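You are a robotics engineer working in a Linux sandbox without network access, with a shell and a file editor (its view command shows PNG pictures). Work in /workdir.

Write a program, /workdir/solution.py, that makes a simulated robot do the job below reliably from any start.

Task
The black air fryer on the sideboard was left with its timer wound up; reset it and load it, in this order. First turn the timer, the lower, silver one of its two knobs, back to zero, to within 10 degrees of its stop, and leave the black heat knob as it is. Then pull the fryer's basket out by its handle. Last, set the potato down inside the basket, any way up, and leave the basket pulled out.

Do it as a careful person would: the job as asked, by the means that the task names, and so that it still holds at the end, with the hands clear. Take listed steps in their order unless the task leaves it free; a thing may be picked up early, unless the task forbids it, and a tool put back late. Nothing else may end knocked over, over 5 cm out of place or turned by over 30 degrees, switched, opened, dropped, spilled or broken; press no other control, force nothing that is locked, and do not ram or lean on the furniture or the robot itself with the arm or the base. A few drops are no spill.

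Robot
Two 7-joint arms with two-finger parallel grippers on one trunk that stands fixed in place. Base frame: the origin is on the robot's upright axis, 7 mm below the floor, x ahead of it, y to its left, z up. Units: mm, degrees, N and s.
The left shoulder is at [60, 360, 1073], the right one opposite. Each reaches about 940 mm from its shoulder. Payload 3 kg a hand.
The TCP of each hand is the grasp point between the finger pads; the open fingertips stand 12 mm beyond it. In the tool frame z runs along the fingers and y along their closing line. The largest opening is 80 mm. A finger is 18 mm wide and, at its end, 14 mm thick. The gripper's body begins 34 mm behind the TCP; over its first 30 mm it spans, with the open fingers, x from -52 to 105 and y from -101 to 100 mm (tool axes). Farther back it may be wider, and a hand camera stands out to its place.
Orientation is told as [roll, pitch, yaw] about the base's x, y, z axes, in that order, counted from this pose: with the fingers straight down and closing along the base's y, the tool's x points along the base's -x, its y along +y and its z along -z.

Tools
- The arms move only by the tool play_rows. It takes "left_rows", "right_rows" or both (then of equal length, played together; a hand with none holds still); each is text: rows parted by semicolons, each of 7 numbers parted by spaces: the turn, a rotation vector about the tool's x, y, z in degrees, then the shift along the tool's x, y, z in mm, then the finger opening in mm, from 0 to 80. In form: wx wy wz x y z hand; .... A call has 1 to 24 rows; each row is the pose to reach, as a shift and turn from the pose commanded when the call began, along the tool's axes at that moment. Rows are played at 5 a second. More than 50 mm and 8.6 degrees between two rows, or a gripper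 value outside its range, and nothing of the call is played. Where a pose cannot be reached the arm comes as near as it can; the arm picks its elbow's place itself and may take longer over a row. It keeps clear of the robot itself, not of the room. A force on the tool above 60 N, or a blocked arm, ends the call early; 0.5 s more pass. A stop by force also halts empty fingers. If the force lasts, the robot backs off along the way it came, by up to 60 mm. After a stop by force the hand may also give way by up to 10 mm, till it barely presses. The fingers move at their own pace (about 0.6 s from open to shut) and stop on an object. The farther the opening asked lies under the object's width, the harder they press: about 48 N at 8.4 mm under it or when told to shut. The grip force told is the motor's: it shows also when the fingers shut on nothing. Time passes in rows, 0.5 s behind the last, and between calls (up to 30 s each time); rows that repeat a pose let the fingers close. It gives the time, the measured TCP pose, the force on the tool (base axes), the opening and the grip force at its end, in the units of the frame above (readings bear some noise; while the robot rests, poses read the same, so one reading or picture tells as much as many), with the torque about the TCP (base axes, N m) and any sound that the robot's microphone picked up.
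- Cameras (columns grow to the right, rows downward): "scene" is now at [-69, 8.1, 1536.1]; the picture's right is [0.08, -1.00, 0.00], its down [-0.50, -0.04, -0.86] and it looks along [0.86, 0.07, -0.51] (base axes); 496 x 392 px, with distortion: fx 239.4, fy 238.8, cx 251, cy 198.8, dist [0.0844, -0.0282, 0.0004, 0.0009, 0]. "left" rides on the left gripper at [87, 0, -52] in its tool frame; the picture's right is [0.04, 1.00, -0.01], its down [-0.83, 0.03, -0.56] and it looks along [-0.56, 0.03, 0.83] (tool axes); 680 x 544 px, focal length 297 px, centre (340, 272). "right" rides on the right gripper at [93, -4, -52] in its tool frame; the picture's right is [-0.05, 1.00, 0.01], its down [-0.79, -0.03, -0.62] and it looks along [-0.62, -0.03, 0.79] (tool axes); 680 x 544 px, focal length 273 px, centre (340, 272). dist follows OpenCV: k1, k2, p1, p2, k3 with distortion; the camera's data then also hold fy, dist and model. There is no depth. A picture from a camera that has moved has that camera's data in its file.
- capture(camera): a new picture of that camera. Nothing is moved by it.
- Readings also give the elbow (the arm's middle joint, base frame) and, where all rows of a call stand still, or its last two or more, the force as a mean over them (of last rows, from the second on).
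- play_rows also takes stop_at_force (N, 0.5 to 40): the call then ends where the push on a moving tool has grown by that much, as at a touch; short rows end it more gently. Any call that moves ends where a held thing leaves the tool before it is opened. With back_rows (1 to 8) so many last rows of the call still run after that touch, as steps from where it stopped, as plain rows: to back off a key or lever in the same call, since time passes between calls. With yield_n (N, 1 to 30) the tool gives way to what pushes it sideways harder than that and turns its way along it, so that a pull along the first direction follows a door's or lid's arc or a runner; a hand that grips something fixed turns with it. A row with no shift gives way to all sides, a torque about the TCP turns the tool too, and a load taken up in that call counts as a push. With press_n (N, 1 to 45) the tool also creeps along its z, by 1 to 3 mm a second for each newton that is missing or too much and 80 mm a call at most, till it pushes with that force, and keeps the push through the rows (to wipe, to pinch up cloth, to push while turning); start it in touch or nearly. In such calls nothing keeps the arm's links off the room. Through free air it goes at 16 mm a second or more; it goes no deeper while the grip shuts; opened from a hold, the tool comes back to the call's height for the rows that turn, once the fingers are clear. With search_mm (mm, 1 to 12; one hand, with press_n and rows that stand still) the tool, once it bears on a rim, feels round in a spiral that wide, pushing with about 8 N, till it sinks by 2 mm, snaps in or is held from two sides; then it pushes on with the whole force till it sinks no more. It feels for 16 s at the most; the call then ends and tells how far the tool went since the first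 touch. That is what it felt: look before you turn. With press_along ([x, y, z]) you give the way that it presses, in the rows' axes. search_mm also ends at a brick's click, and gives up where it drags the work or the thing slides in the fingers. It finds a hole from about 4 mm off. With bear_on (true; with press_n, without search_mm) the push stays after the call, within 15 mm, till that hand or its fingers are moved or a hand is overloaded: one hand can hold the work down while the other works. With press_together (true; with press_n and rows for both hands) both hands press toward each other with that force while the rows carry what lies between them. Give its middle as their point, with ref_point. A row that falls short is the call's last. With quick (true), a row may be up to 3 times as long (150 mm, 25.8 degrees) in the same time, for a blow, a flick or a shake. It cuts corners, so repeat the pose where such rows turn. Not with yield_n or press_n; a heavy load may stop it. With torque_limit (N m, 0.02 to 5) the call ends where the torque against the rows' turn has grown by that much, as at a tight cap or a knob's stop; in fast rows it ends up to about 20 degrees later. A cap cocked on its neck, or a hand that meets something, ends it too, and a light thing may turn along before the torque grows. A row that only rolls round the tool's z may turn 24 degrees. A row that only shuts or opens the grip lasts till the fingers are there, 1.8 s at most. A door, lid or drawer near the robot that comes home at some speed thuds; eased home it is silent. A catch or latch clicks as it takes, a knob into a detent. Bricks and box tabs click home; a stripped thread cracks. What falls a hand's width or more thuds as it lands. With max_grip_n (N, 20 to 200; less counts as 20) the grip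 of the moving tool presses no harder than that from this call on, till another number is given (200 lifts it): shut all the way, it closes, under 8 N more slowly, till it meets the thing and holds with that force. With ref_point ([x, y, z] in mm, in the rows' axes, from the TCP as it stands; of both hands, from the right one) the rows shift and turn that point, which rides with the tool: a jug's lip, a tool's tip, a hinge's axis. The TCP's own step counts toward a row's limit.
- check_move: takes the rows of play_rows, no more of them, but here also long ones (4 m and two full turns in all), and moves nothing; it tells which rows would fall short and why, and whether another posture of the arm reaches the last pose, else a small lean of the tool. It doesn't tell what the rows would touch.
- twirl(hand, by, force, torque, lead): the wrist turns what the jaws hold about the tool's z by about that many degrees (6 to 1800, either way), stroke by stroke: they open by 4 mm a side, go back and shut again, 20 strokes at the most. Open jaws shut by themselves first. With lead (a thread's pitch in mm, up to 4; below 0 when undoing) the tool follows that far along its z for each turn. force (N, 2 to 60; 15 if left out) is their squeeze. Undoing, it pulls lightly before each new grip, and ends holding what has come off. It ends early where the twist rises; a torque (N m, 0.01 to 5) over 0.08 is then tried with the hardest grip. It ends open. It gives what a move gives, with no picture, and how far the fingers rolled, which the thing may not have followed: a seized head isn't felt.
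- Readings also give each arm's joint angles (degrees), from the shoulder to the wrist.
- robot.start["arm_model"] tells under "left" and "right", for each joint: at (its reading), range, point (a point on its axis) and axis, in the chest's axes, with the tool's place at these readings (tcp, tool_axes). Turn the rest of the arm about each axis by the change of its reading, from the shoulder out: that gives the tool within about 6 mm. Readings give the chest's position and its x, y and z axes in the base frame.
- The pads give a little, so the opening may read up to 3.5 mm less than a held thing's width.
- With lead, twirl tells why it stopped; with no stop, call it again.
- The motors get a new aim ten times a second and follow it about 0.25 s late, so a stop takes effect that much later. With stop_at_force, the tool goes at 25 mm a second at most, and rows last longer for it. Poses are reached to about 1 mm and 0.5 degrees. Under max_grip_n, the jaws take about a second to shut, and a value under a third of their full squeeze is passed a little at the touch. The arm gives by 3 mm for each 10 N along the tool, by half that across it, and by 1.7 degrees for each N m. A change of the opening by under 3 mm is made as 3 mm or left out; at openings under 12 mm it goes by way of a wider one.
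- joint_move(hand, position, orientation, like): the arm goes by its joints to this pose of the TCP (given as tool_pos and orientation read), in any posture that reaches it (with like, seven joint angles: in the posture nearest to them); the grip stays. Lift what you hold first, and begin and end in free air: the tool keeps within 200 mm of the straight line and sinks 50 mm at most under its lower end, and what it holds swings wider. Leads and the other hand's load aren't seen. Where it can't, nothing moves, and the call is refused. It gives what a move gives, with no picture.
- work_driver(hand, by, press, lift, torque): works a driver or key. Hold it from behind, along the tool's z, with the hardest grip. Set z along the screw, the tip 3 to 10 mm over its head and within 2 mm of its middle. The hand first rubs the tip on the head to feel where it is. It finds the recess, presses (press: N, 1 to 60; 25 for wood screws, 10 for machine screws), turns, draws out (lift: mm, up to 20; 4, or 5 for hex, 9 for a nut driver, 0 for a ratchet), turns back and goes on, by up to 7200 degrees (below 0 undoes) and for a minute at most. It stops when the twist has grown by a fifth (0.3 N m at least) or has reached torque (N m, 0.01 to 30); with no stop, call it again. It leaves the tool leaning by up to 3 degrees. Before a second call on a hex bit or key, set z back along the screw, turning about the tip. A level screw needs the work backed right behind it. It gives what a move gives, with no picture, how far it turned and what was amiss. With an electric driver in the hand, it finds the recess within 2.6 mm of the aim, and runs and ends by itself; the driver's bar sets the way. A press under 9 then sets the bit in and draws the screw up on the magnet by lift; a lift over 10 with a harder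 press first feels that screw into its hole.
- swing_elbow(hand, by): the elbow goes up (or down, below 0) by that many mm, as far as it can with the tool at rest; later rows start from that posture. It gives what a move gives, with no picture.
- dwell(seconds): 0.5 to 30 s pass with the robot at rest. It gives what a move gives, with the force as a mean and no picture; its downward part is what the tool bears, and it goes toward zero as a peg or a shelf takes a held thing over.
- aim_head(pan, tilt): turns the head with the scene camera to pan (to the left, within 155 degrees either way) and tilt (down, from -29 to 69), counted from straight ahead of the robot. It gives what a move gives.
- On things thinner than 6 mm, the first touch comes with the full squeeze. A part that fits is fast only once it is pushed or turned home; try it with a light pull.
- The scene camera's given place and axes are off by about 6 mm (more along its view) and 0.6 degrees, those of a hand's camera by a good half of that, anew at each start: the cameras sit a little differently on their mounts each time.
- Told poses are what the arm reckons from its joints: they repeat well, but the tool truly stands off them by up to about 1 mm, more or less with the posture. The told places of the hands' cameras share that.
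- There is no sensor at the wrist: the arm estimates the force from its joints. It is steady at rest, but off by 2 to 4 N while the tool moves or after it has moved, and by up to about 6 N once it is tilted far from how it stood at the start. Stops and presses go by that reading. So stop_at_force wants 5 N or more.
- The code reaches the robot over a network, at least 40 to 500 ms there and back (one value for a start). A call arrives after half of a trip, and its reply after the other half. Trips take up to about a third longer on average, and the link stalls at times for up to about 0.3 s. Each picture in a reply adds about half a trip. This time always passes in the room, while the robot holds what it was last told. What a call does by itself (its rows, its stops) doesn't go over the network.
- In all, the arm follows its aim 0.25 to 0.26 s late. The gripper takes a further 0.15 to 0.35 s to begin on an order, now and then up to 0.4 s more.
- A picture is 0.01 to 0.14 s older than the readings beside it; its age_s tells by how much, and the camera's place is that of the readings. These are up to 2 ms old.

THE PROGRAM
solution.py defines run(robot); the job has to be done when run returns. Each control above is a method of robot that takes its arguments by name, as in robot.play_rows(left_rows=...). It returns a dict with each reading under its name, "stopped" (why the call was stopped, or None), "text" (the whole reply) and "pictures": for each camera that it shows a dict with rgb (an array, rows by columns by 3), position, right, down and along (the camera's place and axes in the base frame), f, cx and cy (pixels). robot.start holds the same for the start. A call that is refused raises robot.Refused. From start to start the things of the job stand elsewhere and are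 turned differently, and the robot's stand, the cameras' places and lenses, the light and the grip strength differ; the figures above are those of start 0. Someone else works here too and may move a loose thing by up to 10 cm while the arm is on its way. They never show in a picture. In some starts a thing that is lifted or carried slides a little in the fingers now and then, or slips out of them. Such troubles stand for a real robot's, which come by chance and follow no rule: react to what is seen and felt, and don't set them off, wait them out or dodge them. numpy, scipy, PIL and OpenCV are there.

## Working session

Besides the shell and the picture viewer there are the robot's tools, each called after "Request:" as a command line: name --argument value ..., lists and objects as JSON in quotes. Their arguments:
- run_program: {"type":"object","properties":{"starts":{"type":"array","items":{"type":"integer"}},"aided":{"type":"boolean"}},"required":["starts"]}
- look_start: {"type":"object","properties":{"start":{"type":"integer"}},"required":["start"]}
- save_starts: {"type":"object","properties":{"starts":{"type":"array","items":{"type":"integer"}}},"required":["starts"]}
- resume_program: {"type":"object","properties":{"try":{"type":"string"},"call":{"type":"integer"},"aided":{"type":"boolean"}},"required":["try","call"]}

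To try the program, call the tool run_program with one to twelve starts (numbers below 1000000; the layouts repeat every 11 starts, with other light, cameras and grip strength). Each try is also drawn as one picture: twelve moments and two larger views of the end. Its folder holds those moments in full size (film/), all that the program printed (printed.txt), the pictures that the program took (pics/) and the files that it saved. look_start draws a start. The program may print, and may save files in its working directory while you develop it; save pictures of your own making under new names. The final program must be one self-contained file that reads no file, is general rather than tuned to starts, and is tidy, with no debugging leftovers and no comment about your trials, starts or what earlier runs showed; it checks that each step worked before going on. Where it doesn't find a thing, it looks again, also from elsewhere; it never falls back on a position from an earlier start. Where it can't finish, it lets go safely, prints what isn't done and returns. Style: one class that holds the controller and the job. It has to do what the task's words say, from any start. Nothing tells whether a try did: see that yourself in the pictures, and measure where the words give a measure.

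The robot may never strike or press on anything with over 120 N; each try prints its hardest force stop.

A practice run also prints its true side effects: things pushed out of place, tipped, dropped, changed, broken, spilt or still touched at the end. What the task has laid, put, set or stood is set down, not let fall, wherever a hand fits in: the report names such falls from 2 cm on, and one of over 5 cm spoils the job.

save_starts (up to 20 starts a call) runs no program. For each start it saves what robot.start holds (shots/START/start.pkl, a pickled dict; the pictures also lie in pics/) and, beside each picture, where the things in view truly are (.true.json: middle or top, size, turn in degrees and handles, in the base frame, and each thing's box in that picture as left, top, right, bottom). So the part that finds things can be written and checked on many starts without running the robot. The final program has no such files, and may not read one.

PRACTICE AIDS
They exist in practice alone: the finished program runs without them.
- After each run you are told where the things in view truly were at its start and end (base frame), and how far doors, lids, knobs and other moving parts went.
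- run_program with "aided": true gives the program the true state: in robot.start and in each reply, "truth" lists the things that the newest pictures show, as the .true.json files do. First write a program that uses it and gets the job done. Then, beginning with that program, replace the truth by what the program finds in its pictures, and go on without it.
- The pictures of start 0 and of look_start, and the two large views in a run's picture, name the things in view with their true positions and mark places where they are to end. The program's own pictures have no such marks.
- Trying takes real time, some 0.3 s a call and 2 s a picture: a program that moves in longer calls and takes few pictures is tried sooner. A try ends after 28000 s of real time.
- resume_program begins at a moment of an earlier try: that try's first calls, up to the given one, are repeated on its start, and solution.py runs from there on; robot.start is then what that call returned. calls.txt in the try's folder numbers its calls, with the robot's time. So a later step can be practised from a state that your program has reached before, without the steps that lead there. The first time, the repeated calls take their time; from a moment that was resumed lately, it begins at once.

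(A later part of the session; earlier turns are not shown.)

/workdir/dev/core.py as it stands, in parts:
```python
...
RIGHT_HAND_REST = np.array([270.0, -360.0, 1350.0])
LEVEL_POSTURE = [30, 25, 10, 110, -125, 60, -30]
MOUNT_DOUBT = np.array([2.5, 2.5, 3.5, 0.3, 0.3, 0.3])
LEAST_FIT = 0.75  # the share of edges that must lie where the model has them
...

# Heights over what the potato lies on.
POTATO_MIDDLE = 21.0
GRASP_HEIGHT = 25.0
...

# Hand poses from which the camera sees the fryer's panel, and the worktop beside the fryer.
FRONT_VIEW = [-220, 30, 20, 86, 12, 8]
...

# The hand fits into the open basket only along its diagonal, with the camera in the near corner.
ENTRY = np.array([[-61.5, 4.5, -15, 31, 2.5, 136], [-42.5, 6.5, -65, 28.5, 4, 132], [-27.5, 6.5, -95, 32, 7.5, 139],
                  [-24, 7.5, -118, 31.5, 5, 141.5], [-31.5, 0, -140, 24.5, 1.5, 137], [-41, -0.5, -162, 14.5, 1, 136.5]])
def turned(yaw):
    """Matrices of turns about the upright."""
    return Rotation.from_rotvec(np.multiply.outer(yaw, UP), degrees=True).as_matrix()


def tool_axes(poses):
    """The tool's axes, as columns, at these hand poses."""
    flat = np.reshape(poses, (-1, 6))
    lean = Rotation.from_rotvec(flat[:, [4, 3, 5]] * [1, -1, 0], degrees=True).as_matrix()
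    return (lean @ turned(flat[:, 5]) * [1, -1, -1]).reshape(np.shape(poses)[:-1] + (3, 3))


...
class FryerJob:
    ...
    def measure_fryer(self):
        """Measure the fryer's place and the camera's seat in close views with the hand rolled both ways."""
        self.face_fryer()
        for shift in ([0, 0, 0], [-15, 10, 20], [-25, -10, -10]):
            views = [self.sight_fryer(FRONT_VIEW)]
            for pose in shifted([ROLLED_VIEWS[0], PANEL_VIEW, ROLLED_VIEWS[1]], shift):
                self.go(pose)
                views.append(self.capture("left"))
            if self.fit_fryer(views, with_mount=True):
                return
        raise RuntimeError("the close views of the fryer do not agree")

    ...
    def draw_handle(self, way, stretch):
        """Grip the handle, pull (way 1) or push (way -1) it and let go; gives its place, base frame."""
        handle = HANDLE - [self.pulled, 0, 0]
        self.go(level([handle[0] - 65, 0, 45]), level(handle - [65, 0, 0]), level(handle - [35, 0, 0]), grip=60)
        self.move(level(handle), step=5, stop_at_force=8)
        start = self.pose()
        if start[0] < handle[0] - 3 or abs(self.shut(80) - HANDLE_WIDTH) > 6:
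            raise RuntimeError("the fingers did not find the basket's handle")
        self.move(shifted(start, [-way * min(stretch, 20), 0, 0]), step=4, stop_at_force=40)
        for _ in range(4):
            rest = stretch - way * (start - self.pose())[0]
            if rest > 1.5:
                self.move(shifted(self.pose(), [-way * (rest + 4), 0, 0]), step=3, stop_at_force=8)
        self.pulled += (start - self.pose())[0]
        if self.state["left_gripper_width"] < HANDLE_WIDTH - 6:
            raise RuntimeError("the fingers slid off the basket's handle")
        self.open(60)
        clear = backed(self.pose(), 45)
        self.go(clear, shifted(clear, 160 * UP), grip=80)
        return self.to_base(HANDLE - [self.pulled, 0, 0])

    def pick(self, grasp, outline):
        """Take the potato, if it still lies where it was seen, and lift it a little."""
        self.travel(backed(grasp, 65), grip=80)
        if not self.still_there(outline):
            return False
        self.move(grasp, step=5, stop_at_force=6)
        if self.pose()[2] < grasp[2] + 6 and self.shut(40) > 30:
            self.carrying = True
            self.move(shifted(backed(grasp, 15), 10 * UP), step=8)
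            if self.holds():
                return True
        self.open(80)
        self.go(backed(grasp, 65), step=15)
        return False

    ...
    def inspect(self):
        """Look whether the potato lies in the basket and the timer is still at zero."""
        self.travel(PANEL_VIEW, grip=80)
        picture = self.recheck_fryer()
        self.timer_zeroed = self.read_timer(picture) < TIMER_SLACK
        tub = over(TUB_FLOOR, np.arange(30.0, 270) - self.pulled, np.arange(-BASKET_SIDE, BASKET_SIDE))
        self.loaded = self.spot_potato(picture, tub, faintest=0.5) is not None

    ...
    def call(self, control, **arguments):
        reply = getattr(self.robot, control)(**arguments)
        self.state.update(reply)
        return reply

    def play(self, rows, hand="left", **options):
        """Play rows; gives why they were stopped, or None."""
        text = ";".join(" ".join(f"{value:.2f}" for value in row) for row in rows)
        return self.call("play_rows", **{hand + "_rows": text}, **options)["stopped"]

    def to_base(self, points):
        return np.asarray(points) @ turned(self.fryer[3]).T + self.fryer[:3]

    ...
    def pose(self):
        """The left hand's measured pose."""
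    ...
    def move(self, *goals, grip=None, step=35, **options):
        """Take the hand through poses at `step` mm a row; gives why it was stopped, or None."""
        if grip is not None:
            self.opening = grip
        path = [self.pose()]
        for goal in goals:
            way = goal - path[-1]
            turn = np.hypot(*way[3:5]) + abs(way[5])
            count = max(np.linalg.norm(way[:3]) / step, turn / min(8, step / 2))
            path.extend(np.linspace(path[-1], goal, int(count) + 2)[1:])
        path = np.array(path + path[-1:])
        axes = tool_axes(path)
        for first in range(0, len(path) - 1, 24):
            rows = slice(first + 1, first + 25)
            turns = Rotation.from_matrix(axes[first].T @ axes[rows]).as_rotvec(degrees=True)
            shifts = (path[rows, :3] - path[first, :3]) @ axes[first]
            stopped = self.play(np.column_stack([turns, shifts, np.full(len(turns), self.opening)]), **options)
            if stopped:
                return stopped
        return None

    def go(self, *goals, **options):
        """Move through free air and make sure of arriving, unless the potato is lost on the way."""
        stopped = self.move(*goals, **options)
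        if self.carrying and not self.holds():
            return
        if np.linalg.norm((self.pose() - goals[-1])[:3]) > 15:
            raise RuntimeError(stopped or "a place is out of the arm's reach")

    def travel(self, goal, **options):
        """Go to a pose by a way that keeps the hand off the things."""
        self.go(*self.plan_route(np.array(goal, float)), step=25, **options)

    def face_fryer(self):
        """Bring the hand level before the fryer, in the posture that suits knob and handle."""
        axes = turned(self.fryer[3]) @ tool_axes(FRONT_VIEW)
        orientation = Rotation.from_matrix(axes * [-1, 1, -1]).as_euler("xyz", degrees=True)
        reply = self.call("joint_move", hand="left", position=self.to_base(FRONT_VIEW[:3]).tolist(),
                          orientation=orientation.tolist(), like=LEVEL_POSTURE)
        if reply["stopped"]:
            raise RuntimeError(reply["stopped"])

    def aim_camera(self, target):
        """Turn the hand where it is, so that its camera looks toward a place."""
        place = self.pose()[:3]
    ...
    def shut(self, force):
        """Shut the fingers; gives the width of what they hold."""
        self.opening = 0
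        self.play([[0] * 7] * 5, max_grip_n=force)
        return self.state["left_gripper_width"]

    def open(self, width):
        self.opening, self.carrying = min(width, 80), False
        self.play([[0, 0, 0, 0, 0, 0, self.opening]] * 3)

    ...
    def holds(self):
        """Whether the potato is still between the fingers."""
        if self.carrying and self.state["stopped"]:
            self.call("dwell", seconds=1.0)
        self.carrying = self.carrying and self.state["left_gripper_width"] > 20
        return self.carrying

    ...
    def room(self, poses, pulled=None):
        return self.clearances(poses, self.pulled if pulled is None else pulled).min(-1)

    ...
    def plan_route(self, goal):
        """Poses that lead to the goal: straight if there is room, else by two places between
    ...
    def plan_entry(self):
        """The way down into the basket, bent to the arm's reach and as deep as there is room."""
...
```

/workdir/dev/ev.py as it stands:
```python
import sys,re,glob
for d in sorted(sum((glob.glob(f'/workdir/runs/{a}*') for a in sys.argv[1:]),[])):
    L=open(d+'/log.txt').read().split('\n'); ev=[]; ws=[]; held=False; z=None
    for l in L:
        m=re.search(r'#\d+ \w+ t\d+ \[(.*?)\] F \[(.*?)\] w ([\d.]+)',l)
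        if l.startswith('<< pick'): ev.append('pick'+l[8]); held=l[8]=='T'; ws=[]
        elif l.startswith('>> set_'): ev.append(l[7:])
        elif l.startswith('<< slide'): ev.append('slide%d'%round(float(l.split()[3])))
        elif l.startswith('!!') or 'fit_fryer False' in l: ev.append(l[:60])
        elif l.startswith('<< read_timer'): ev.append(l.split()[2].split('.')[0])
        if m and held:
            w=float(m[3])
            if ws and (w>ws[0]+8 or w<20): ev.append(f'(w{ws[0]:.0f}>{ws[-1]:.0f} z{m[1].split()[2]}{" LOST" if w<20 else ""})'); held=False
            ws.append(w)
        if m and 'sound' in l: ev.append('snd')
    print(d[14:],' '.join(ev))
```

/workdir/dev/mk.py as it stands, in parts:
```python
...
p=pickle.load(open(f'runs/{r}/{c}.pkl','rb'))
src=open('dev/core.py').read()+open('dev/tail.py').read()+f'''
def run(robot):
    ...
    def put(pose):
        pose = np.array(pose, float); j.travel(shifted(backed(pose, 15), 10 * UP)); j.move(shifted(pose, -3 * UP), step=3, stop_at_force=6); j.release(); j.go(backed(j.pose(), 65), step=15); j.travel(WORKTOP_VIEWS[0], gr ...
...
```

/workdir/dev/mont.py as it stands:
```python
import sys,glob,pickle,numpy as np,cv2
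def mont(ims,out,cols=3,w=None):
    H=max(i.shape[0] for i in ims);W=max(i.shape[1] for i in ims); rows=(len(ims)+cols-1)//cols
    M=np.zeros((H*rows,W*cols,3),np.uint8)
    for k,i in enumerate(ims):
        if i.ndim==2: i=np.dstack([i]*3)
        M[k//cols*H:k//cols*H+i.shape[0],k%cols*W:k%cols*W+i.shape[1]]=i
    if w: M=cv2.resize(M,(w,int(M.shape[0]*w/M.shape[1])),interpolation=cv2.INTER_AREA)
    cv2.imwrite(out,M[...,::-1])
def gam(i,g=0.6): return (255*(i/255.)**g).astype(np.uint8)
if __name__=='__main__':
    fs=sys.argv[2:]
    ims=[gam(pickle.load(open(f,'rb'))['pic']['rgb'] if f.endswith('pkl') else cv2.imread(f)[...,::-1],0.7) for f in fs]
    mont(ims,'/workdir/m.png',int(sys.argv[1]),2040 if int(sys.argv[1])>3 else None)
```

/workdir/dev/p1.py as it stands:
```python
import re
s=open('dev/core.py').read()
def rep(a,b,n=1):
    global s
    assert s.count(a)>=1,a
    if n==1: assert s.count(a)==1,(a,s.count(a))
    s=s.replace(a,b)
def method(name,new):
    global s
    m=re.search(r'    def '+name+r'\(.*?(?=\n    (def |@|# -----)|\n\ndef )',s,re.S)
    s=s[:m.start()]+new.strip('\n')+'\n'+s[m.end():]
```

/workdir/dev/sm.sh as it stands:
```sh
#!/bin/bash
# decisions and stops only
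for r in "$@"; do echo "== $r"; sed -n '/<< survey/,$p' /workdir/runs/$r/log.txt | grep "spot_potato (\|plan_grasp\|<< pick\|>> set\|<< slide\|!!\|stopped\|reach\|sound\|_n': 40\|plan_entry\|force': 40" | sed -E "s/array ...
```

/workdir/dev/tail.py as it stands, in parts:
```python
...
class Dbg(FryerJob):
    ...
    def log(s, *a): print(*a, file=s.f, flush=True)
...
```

```bash
cd /workdir && python3 dev/ev.py 023; dev/sm.sh 023_start59 | grep -v "{: 40}"; grep -A3 SLIP runs/023_start59/log.txt | cut -c1-110; for r in 022_start55 022_start56 022_start58 022_start59; do grep -A2 ">> set_in_basket" runs/$r/log.txt | tail -1 | sed -E 's/ +/ /g'; done
```

```text
023_start59 pickT aside (w59>59 z-187.7) pickT in_basket (w58>58 z-159.2) 0 pickT in_basket (w60>59 z-152.) -0
== 023_start59
 #2 t148 [-78 152 -182 9 -18 99] F [-0 -0 -0] w 57 {: 6} 9 
<< spot [-77 147 -194 ] [57 83] 
<< spot [-77 147 -194 ] [57 76] 
<< plan_grasp [-76 147 -187 16 -25 110 ] False_ 200 6 126
<< spot [-75 148 -195] [61 27] 
 #12 t169 [-76 148 -187 16 -25 109] F [-2 1 -0] w 59 {'max_grip_n': 40} 
<< pick True 
>> set_aside
 #15 t178 [-84 289 -187 28 12 190 ] F [-1 1 -0] w 59 {: 5} 11 
<< spot [-85 291 -194 ] [69 63] 
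<< spot [-84 290 -194 ] [77 56] 
<< plan_grasp [-84 291 -190 0 0 180 ] True_ 200 23 103
<< spot [-86 290 -195 ] [64 57] 
 #29 t208 [-84 290 -189 0 -0 180] F [-1 1 1] w 58 {'max_grip_n': 40} 
<< pick True 
>> set_in_basket
<< plan_entry [[-61 4 -15 31 2 136 ] [-43 -2 -162 17 -2 136]] 3 -0
<< spot [-83 290 -194 ] [83 65 ] 
<< spot [-84 286 -194 ] [70 63] 
<< plan_grasp [-84 287 -190 0 0 185 ] True_ 200 23 102
<< spot [-85 286 -194] [63 59] 
 #45 t247 [-85 287 -189 -0 -0 184] F [-0 -0 -1] w 59 {'max_grip_n': 40} 
<< pick True 
>> set_in_basket
<< plan_entry [[-61 4 -15 31 2 136 ] [-43 -2 -162 17 -2 136]] 3 -0
 #51 t270 [-38 -2 -151 19 -0 136] F [-0 -0 2] w 59 {: 6} 9 
<< spot [-27 0 -160 ] [62 85] 
SLIP on [ -80.8  279.2 -153.4   -0.2   -0.   180.1]
  #31 play_ t212 [ -82.9  285.1 -159.3   -0.2   -0.   180.1] F [-3.1  1.1 -2.6] w 58.2 q [ 44  43 -36  87  28 
  #32 play_ t213 [ -83.   285.  -159.2   -0.1    0.5  180.1] F [-2.7 -0.9 -2.9] w 70.2 q [ 44  43 -36  87  28 
  #33 play_ t217 [ -83.   285.  -159.4   -0.1    0.5  180.1] F [-2.6 -0.6 -2.7] w 0.0 q [ 44  43 -36  87  28  
<< plan_route [[ -91.7 220.2 -137.8 6.2 7.6 50.4] [ -86.9 187.9 -13.5 31. 2.5 136. ] [ -61.5 4.5 -15. 31. 2.5 136. ]] 0.3s
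<< plan_route [[ -68.3 269.5 -135.9 -0.1 -0. 180.1] [ -53.3 153.3 -20.6 31. 2.5 136. ] [ -61.5 4.5 -15. 31. 2.5 136. ]] 0.2s
<< plan_route [[ -80.5 274.2 -153. 0.1 0. 180. ] [ -56.5 156.1 -17.5 31. 2.5 136. ] [ -61.5 4.5 -15. 31. 2.5 136. ]] 0.4s
<< plan_route [[-104.1 266.5 -124.7 0.1 -0.3 100. ] [ -59.6 224.2 -9. 31. 2.5 136. ] [ -61.5 4.5 -15. 31. 2.5 136. ]] 0.4s
```

```bash
cd /workdir && cat > dev/p2.py <<'E'
exec(open('dev/p1.py').read())
rep('''            self.call("dwell", seconds=1.0)
''','''            self.shut(POTATO_GRIP)
''')
rep("self.shut(40) > 30","self.shut(POTATO_GRIP) > 30")
rep('''# Heights over what the potato lies on.
''','''# The grip on the potato (N), and heights over what it lies on.
POTATO_GRIP = 40
''')
open('dev/core.py','w').write(s)
E
python3 dev/p2.py; cat > /tmp/b1 <<'E'
plain = j.plan_grasp; count = [0]
def plan_grasp(outline, pulled):
    count[0] += 1
    return (None, False) if count[0] < 3 else plain(outline, pulled)
j.plan_grasp = plan_grasp
route = j.plan_route(j.plan_entry()[0]); j.log('SLIP on', route[1])
j.go(*route[:2], step=25); j.play([[0, 0, 0, 0, 0, 0, 70]] * 2); j.play([[0] * 7] * 4); j.holds(); j.inspect()
E
python3 dev/mk.py 022_start56 2 /tmp/b1
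```

```text
resume at 85
```

Request:
resume_program --try "022_start56" --call 85

```text
start 56: the program ran to its end; ended at 209 s after 22 calls; force stops 0; side effects: potato on the floor; potato was dropped, not set down; picture: runs/024_start56/film.png
truly, at the start (base frame, mm): air fryer timer middle [627.0, 427.0, 1068.0], turned to 119.0 degrees (shut 0.0, open 270.0); air fryer basket middle [685.0, 470.0, 942.0], slid to 0.0 (shut 0.0, open 200.0); potato middle [296.0, 675.0, 871.0], turned 128.0 degrees; air fryer heat dial middle [630.0, 429.0, 1128.0], turned to 150.0 degrees (shut 0.0, open 180.0); freezer door middle [775.0, -178.0, 1413.0], turned to 0.0 degrees (shut 0.0, open 100.0); filter basket middle [575.0, 656.0, 1068.0], turned -49.0 degrees; soda bottle cap middle [496.0, 781.0, 1160.0], turned -92.0 degrees; olive jar middle [769.0, -56.0, 975.0], turned -71.0 degrees; microwave power dial middle [182.0, 784.0, 1111.0], turned to 180.0 degrees (shut 0.0, open 180.0); chilli sauce bottle middle [814.0, -119.0, 999.0], turned -36.0 degrees
truly, at the end (base frame, mm): air fryer timer middle [627.0, 427.0, 1068.0], turned to 0.6 degrees (shut 0.0, open 270.0); air fryer basket middle [525.0, 350.0, 942.0], slid to 200.0 (shut 0.0, open 200.0); air fryer top [588.0, 398.0, 887.0], turned -53.0 degrees; air fryer heat dial middle [630.0, 429.0, 1128.0], turned to 150.0 degrees (shut 0.0, open 180.0); filter basket middle [575.0, 656.0, 1068.0], turned -49.0 degrees; microwave power dial middle [182.0, 784.0, 1111.0], turned to 180.0 degrees (shut 0.0, open 180.0); microwave timer middle [182.0, 784.0, 1003.0], turned to 0.0 degrees (shut 0.0, open 240.0); coffee carafe middle [569.0, 651.0, 945.0], turned -49.0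 degrees; lace runner middle [322.0, 654.0, 831.0], its own corners [[-192.0, 1146.0, 853.0], [607.0, 227.0, 610.0], [705.0, 313.0, 610.0], [-94.0, 1231.0, 853.0]], 92% lying open; coffee maker switch middle [562.0, 578.0, 867.0], slid to -0.0 (shut 0.0, open 4.0); soda bottle middle [496.0, 781.0, 1009.0], turned -92.0 degrees
truly, parts that move: air fryer timer turns from 0 (shut) to 270 (open) degrees: 119 at the start, 0.6 to 119 on the way, 0.6 at the end; air fryer basket slides from 0 (shut) to 200 (open) mm: 0 at the start, 0 to 200 on the way, 200 at the end; air fryer heat dial turns from 0 (shut) to 180 (open) degrees: 150 at the start, 150 to 150 on the way, 150 at the end; freezer door turns from 0 (shut) to 100 (open) degrees: 0 at the start, 0 to 0 on the way, 0 at the end; microwave power dial turns from 0 (shut) to 180 (open) degrees: 180 at the start, 180 to 180 on the way, 180 at the end; coffee maker switch slides from 0 (shut) to 4 (open) mm: -0 at the start, -0 to -0 on the way, -0 at the end; cutlery drawer slides from 0 (shut) to 340 (open) mm: 0 at the start, 0 to 0 on the way, 0 at the end; microwave timer turns from 0 (shut) to 240 (open) degrees: 0 at the start, 0 to 0 on the way, 0 at the end
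FAILED the potato is not to be seen on the worktop
True 200.0 False
```

```bash
cd /workdir && grep -B1 -A5 SLIP runs/024_start56/log.txt | sed -E 's/ +/ /g' | cut -c1-150; python3 dev/mont.py 3 $(ls runs/024_start56/film/*.png | head -6); python3 - <<'E'
import cv2
m=cv2.imread('/workdir/m.png'); cv2.imwrite('/workdir/m.png',cv2.resize(m,None,fx=0.7,fy=0.7,interpolation=cv2.INTER_AREA))
E
ls runs/024_start56/film
```

```text
<< plan_route [[ -68.3 269.5 -135.9 -0.1 -0. 180.1] [ -53.4 153.3 -20.6 31. 2.5 136. ] [ -61.5 4.5 -15. 31. 2.5 136. ]] 0.4s
SLIP on [-53.4 153.3 -20.6 31. 2.5 136. ]
 #1 play_ t173 [-54.2 152.7 -20.2 31.5 2.4 136.1] F [-0.5 -1. 0. ] w 49.5 q [ 0 -24 -21 154 -48 25 12] 
 #2 play_ t175 [-54.2 152.4 -20.5 31.5 2.4 136.1] F [-0.6 -0.3 1.4] w 70.4 q [ 0 -24 -21 154 -48 25 12] 
 #3 play_ t178 [-54.2 152.4 -20.5 31.5 2.4 136.1] F [-0.7 -0.2 1.3] w 0.0 q [ 0 -24 -21 154 -48 25 12] 
>> inspect
<< plan_route [[ -89. 164.7 72.8 31.5 2.4 136.1] [ -61. 127.6 107.6 65. 6. 5. ] [-130. 0. 70. 65. 6. 5. ]] 0.3s
00_0s.png
01_16s.png
02_39s.png
03_53s.png
04_72s.png
05_85s.png
06_105s.png
07_120s.png
08_145s.png
09_165s.png
10_194s.png
11_209s.png
```

View /workdir/m.png

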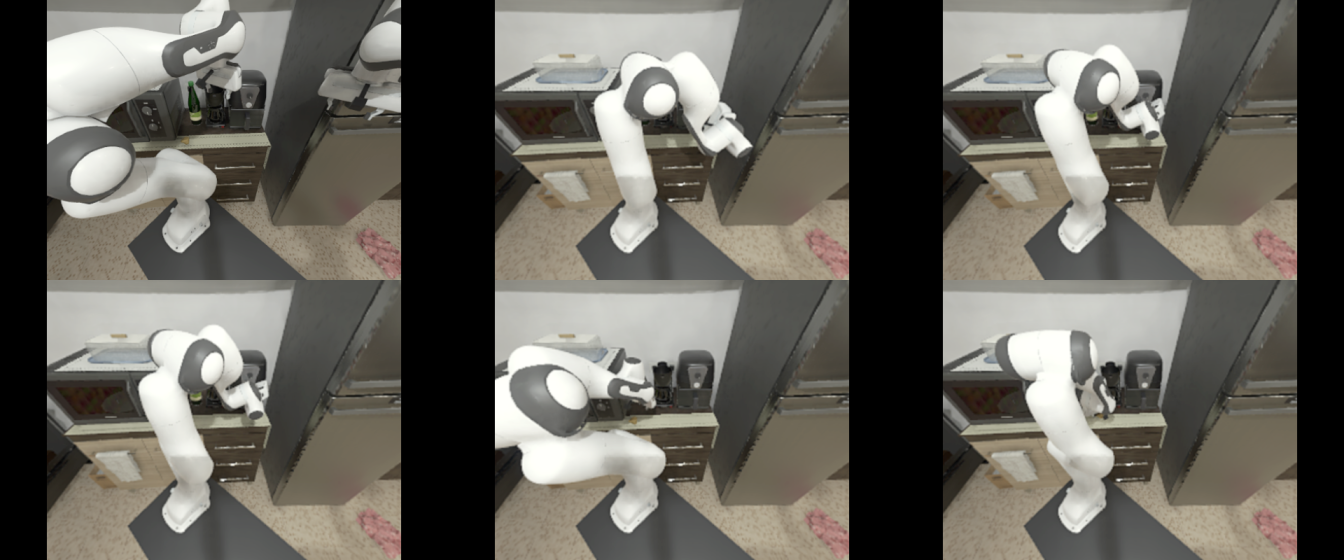

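```bash
cd /workdir && cat > /tmp/b1 <<'E'
plain = j.plan_grasp; count = [0]
def plan_grasp(outline, pulled):
    count[0] += 1
    return (None, False) if count[0] < 3 else plain(outline, pulled)
j.plan_grasp = plan_grasp
put([-22, 260, -190, 38, 0, 180])
E
python3 dev/mk.py 022_start56 2 /tmp/b1
```

```text
resume at 85
```

Request:
resume_program --try "022_start56" --call 85

```text
start 56: the program crashed; ended at 273 s after 51 calls; force stops 0; side effects: none; picture: runs/025_start56/film.png
truly, at the start (base frame, mm): air fryer timer middle [627.0, 427.0, 1068.0], turned to 119.0 degrees (shut 0.0, open 270.0); air fryer basket middle [685.0, 470.0, 942.0], slid to 0.0 (shut 0.0, open 200.0); potato middle [296.0, 675.0, 871.0], turned 128.0 degrees; air fryer heat dial middle [630.0, 429.0, 1128.0], turned to 150.0 degrees (shut 0.0, open 180.0); freezer door middle [775.0, -178.0, 1413.0], turned to 0.0 degrees (shut 0.0, open 100.0); filter basket middle [575.0, 656.0, 1068.0], turned -49.0 degrees; soda bottle cap middle [496.0, 781.0, 1160.0], turned -92.0 degrees; olive jar middle [769.0, -56.0, 975.0], turned -71.0 degrees; microwave power dial middle [182.0, 784.0, 1111.0], turned to 180.0 degrees (shut 0.0, open 180.0); chilli sauce bottle middle [814.0, -119.0, 999.0], turned -36.0 degrees
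truly, at the end (base frame, mm): air fryer timer middle [628.0, 427.0, 1068.0], turned to 0.6 degrees (shut 0.0, open 270.0); air fryer basket middle [673.0, 461.0, 942.0], slid to 15.2 (shut 0.0, open 200.0); potato middle [385.0, 613.0, 871.0], turned -178.0 degrees; lace runner middle [322.0, 654.0, 831.0], its own corners [[-191.0, 1146.0, 853.0], [607.0, 227.0, 610.0], [705.0, 313.0, 610.0], [-93.0, 1231.0, 853.0]], 92% lying open; coffee carafe middle [569.0, 651.0, 945.0], turned -49.0 degrees; soda bottle middle [496.0, 781.0, 1009.0], turned -92.0 degrees; air fryer heat dial middle [631.0, 429.0, 1128.0], turned to 150.0 degrees (shut 0.0, open 180.0); microwave timer middle [182.0, 784.0, 1003.0], turned to 0.0 degrees (shut 0.0, open 240.0); microwave power dial middle [182.0, 784.0, 1111.0], turned to 180.0 degrees (shut 0.0, open 180.0); coffee maker middle [611.0, 687.0, 935.0], turned -49.0 degrees; air fryer middle [752.0, 521.0, 1025.0], turned -53.0 degrees; cutlery drawer middle [588.0, 511.0, 647.0], slid to 0.0 (shut 0.0, open 340.0)
truly, parts that move: air fryer timer turns from 0 (shut) to 270 (open) degrees: 119 at the start, 0.6 to 119 on the way, 0.6 at the end; air fryer basket slides from 0 (shut) to 200 (open) mm: 0 at the start, 0 to 200 on the way, 15.2 at the end; air fryer heat dial turns from 0 (shut) to 180 (open) degrees: 150 at the start, 150 to 150 on the way, 150 at the end; freezer door turns from 0 (shut) to 100 (open) degrees: 0 at the start, 0 to 0 on the way, 0 at the end; microwave power dial turns from 0 (shut) to 180 (open) degrees: 180 at the start, 180 to 180 on the way, 180 at the end; coffee maker switch slides from 0 (shut) to 4 (open) mm: -0 at the start, -0 to -0 on the way, -0 at the end; cutlery drawer slides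 from 0 (shut) to 340 (open) mm: 0 at the start, 0 to 0 on the way, 0 at the end; microwave timer turns from 0 (shut) to 240 (open) degrees: 0 at the start, 0 to 0 on the way, 0 at the end
FAILED a place is out of the arm's reach
Traceback (most recent call last):
  File "solution.py", line 985, in run
    j.withdraw(); print(j.timer_zeroed, j.pulled, j.loaded)
    ~~~~~~~~~~^^
  File "solution.py", line 950, in f
    try: r = getattr(FryerJob, name)(s, *a, **k)
             ~~~~~~~~~~~~~~~~~~~~~~~^^^^^^^^^^^^
  File "solution.py", line 406, in withdraw
    self.travel([-230, 200, 150, 10, 0, 0], grip=80)
    ~~~~~~~~~~~^^^^^^^^^^^^^^^^^^^^^^^^^^^^^^^^^^^^^
  File "solution.py", line 471, in travel
    self.go(*self.plan_route(np.array(goal, float)), step=25, **options)
    ~~~~~~~^^^^^^^^^^^^^^^^^^^^^^^^^^^^^^^^^^^^^^^^^^^^^^^^^^^^^^^^^^^^^
  File "solution.py", line 467, in go
    raise RuntimeError(stopped or "a place is out of the arm's reach")
RuntimeError: a place is out of the arm's reach
```

```bash
cd /workdir && grep -v capture runs/025_start56/log.txt | tail -27 | sed -E 's/ +/ /g; s/ F \[[^]]*\]//; s/array//g' | cut -c1-165
```

```text
<< plan_grasp (None, np.False_) 0.4s
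<< plan_grasp (([ -12.6, 256. , -190. , 40. , -0. , 180. ]), np.False_) (15, 10, 35) 0.4s
>> pick
<< plan_route [[-104.8 258.6 -17.4 21.9 0.6 0.3] [ -37.8 234.3 -103.1 40. -0. 180. ] [ -54.4 256. -140.2 40. -0. 180. ]] 0.4s
 #36 play_ t247 [-46.2 237.8 -93.2 37.7 0.3 158.3] w 80.1 q [-83 -16 41 162 -54 -14 33] 
 #37 play_ t249 [ -54.2 257.1 -140.4 40. 0.2 180. ] w 80.1 q [-123 -14 86 168 -21 -29 28] 
<< spot_potato ('outline', ([ -4.9, 252.5, -195.2]), ([50.8, 8.3])) 0.0s
 #39 play_ t253 [ -15.7 255.4 -184.5 39.4 -0. 179.8] w 80.1 q [-10 15 -22 160 -1 -33 9] {'stop_at_force': 6} ['left hand out of reach, approached as far as the arm c
 #40 play_ t255 [ -15.1 255.3 -184.9 39.4 -0. 179.8] w 50.0 q [-10 15 -22 160 -1 -33 9] {'max_grip_n': 40} 
 #41 play_ t257 [ -22.5 256.1 -168.2 39.8 0.3 180.3] w 50.0 q [ -8 10 -23 162 3 -31 6] 
<< pick True 32.6s
>> set_aside
<< plan_route [([ -84. , 285. , -165. , 25.7, 30.6, 230. ])] 0.0s
 #42 play_ t260 [ -83.7 285.4 -165.4 26.1 30.6 229.7] w 50.0 q [ 20 19 -28 146 107 -32 -31] 
 #43 play_ t262 [ -83.5 284.6 -184.6 25.7 30.7 229.9] w 50.0 q [ 28 24 -35 145 108 -28 -28] {'stop_at_force': 5} stopped in row 9 (left hand): the force on the tool 
 #44 play_ t264 [ -83.5 284.5 -184.7 25.7 30.7 229.9] w 68.0 q [ 28 24 -35 145 108 -28 -28] 
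 #45 play_ t265 [-110.1 252.8 -134.8 25.8 30.6 229.9] w 68.0 q [ 48 19 -52 143 128 -33 -48] 
<< set_aside None 36.3s
 #46 play_ t267 [-110. 252.9 -134.7 25.7 30.7 229.9] w 80.1 q [ 48 19 -52 143 128 -33 -48] 
<< spot_potato None 0.0s
<< plan_route [([-160., 240., 55., 20., 0., 0.])] 0.0s
 #48 play_ t270 [-129.1 249.2 -64.9 24. 18.7 142.9] w 80.1 q [ 95 18 -113 139 164 -33 -183] ['left hand out of reach, approached as far as the arm can']
 #49 play_ t272 [-142.9 244.2 -40.9 28.9 16.9 107.7] w 80.1 q [ 121 20 -134 144 155 -33 -208] ['left hand out of reach, approached as far as the arm can']
>> withdraw
<< plan_route [([-230., 200., 150., 10., 0., 0.])] 0.0s
 #50 play_ t273 [-143.8 243.9 -40.7 29.2 16.6 106.9] w 80.1 q [ 122 20 -135 144 156 -32 -210] ['left hand out of reach, approached as far as the arm can']
!! withdraw RuntimeError("a place is out of the arm's reach")
```

```bash
cd /workdir && cat > dev/p2.py <<'E'
exec(open('dev/p1.py').read())
rep('''LEVEL_POSTURE = [30, 25, 10, 110, -125, 60, -30]
''','''LEVEL_POSTURE = [30, 25, 10, 110, -125, 60, -30]  # suits knob and handle
DOWN_POSTURE = [25, -25, -10, 115, -10, 80, -150]  # suits the worktop
''')
rep('''
# The hand fits into the open basket''','''CLEAR = [-230, 200, 150, 10, 0, 0]

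# The hand fits into the open basket''')
rep("# Hand poses from which the camera sees the fryer's panel, and the worktop beside the fryer.","# Hand poses from which the camera sees the fryer's panel or the worktop, and one clear of everything.")
rep("self.travel([-230, 200, 150, 10, 0, 0], grip=80)","self.travel(CLEAR, grip=80)")
rep('''            if stopped:
                return stopped
        return None
''','''            if stopped or np.abs(self.pose() - path[rows][-1]).max() > 15:
                return stopped or "a place is out of the arm's reach"
        return None
''')
method('go','''
    def go(self, *goals, **options):
        """Move through free air and make sure of arriving, unless the potato is lost on the way."""
        stopped = self.move(*goals, **options)
        lost = self.carrying and not self.holds()
        if stopped and not lost:
            raise RuntimeError(stopped)
''')
method('travel','''
    def travel(self, goal, **options):
        """Go to a pose by a way that keeps the hand off the things.

        If the arm does not get there, it rises into free air, unwinds and tries once more.
        """
        try:
            self.go(*self.plan_route(goal), step=25, **options)
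        except RuntimeError:
            self.move(*self.plan_route([*CLEAR[:3], *self.pose()[3:]]), step=25, stop_at_force=15)
            if self.room(self.pose()) < 60:
                raise
            self.swing_to(CLEAR, DOWN_POSTURE)
            self.go(*self.plan_route(goal), step=25, **options)
''')
method('face_fryer','''
    def swing_to(self, pose, posture):
        """Go by the joints to a pose in free air, ending near the given joint angles."""
        axes = turned(self.fryer[3]) @ tool_axes(pose)
        orientation = Rotation.from_matrix(axes * [-1, 1, -1]).as_euler("xyz", degrees=True)
        reply = self.call("joint_move", hand="left", position=self.to_base(pose[:3]).tolist(),
                          orientation=orientation.tolist(), like=posture)
        if reply["stopped"]:
            raise RuntimeError(reply["stopped"])
''')
rep("self.face_fryer()","self.swing_to(FRONT_VIEW, LEVEL_POSTURE)",0)
rep('''        start = self.pose()
        wanted = min(20,''','''        start, goal = self.pose(), np.array(goal, float)
        wanted = min(20,''')
open('dev/core.py','w').write(s)
E
python3 dev/p2.py; python3 dev/mk.py 022_start56 2 /tmp/b1
```

```text
resume at 85
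```

Request:
resume_program --try "022_start56" --call 85

```text
start 56: the program ran to its end; ended at 386 s after 99 calls; force stops 0; side effects: none; picture: runs/026_start56/film.png
truly, at the start (base frame, mm): air fryer timer middle [627.0, 427.0, 1068.0], turned to 119.0 degrees (shut 0.0, open 270.0); air fryer basket middle [685.0, 470.0, 942.0], slid to 0.0 (shut 0.0, open 200.0); potato middle [296.0, 675.0, 871.0], turned 128.0 degrees; air fryer heat dial middle [630.0, 429.0, 1128.0], turned to 150.0 degrees (shut 0.0, open 180.0); freezer door middle [775.0, -178.0, 1413.0], turned to 0.0 degrees (shut 0.0, open 100.0); filter basket middle [575.0, 656.0, 1068.0], turned -49.0 degrees; soda bottle cap middle [496.0, 781.0, 1160.0], turned -92.0 degrees; olive jar middle [769.0, -56.0, 975.0], turned -71.0 degrees; microwave power dial middle [182.0, 784.0, 1111.0], turned to 180.0 degrees (shut 0.0, open 180.0); chilli sauce bottle middle [814.0, -119.0, 999.0], turned -36.0 degrees
truly, at the end (base frame, mm): air fryer timer middle [627.0, 427.0, 1068.0], turned to 0.6 degrees (shut 0.0, open 270.0); air fryer basket middle [525.0, 350.0, 942.0], slid to 200.0 (shut 0.0, open 200.0); potato middle [612.0, 417.0, 905.0], turned -122.0 degrees; air fryer top [588.0, 397.0, 887.0], turned -53.0 degrees; air fryer heat dial middle [630.0, 429.0, 1128.0], turned to 150.0 degrees (shut 0.0, open 180.0); filter basket middle [575.0, 656.0, 1068.0], turned -49.0 degrees; microwave power dial middle [182.0, 784.0, 1111.0], turned to 180.0 degrees (shut 0.0, open 180.0); microwave timer middle [182.0, 784.0, 1003.0], turned to 0.0 degrees (shut 0.0, open 240.0); coffee carafe middle [569.0, 651.0, 945.0], turned -49.0 degrees; lace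 runner middle [322.0, 654.0, 831.0], its own corners [[-191.0, 1146.0, 853.0], [607.0, 227.0, 610.0], [705.0, 313.0, 610.0], [-93.0, 1231.0, 853.0]], 92% lying open; coffee maker switch middle [562.0, 578.0, 867.0], slid to -0.0 (shut 0.0, open 4.0); soda bottle middle [496.0, 781.0, 1009.0], turned -92.0 degrees
truly, parts that move: air fryer timer turns from 0 (shut) to 270 (open) degrees: 119 at the start, 0.6 to 119 on the way, 0.6 at the end; air fryer basket slides from 0 (shut) to 200 (open) mm: 0 at the start, 0 to 200 on the way, 200 at the end; air fryer heat dial turns from 0 (shut) to 180 (open) degrees: 150 at the start, 150 to 150 on the way, 150 at the end; freezer door turns from 0 (shut) to 100 (open) degrees: 0 at the start, 0 to 0 on the way, 0 at the end; microwave power dial turns from 0 (shut) to 180 (open) degrees: 180 at the start, 180 to 180 on the way, 180 at the end; coffee maker switch slides from 0 (shut) to 4 (open) mm: -0 at the start, -0 to -0 on the way, -0 at the end; cutlery drawer slides from 0 (shut) to 340 (open) mm: 0 at the start, 0 to 0 on the way, 0 at the end; microwave timer turns from 0 (shut) to 240 (open) degrees: 0 at the start, 0 to 0 on the way, 0 at the end
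True 200.0 True
```

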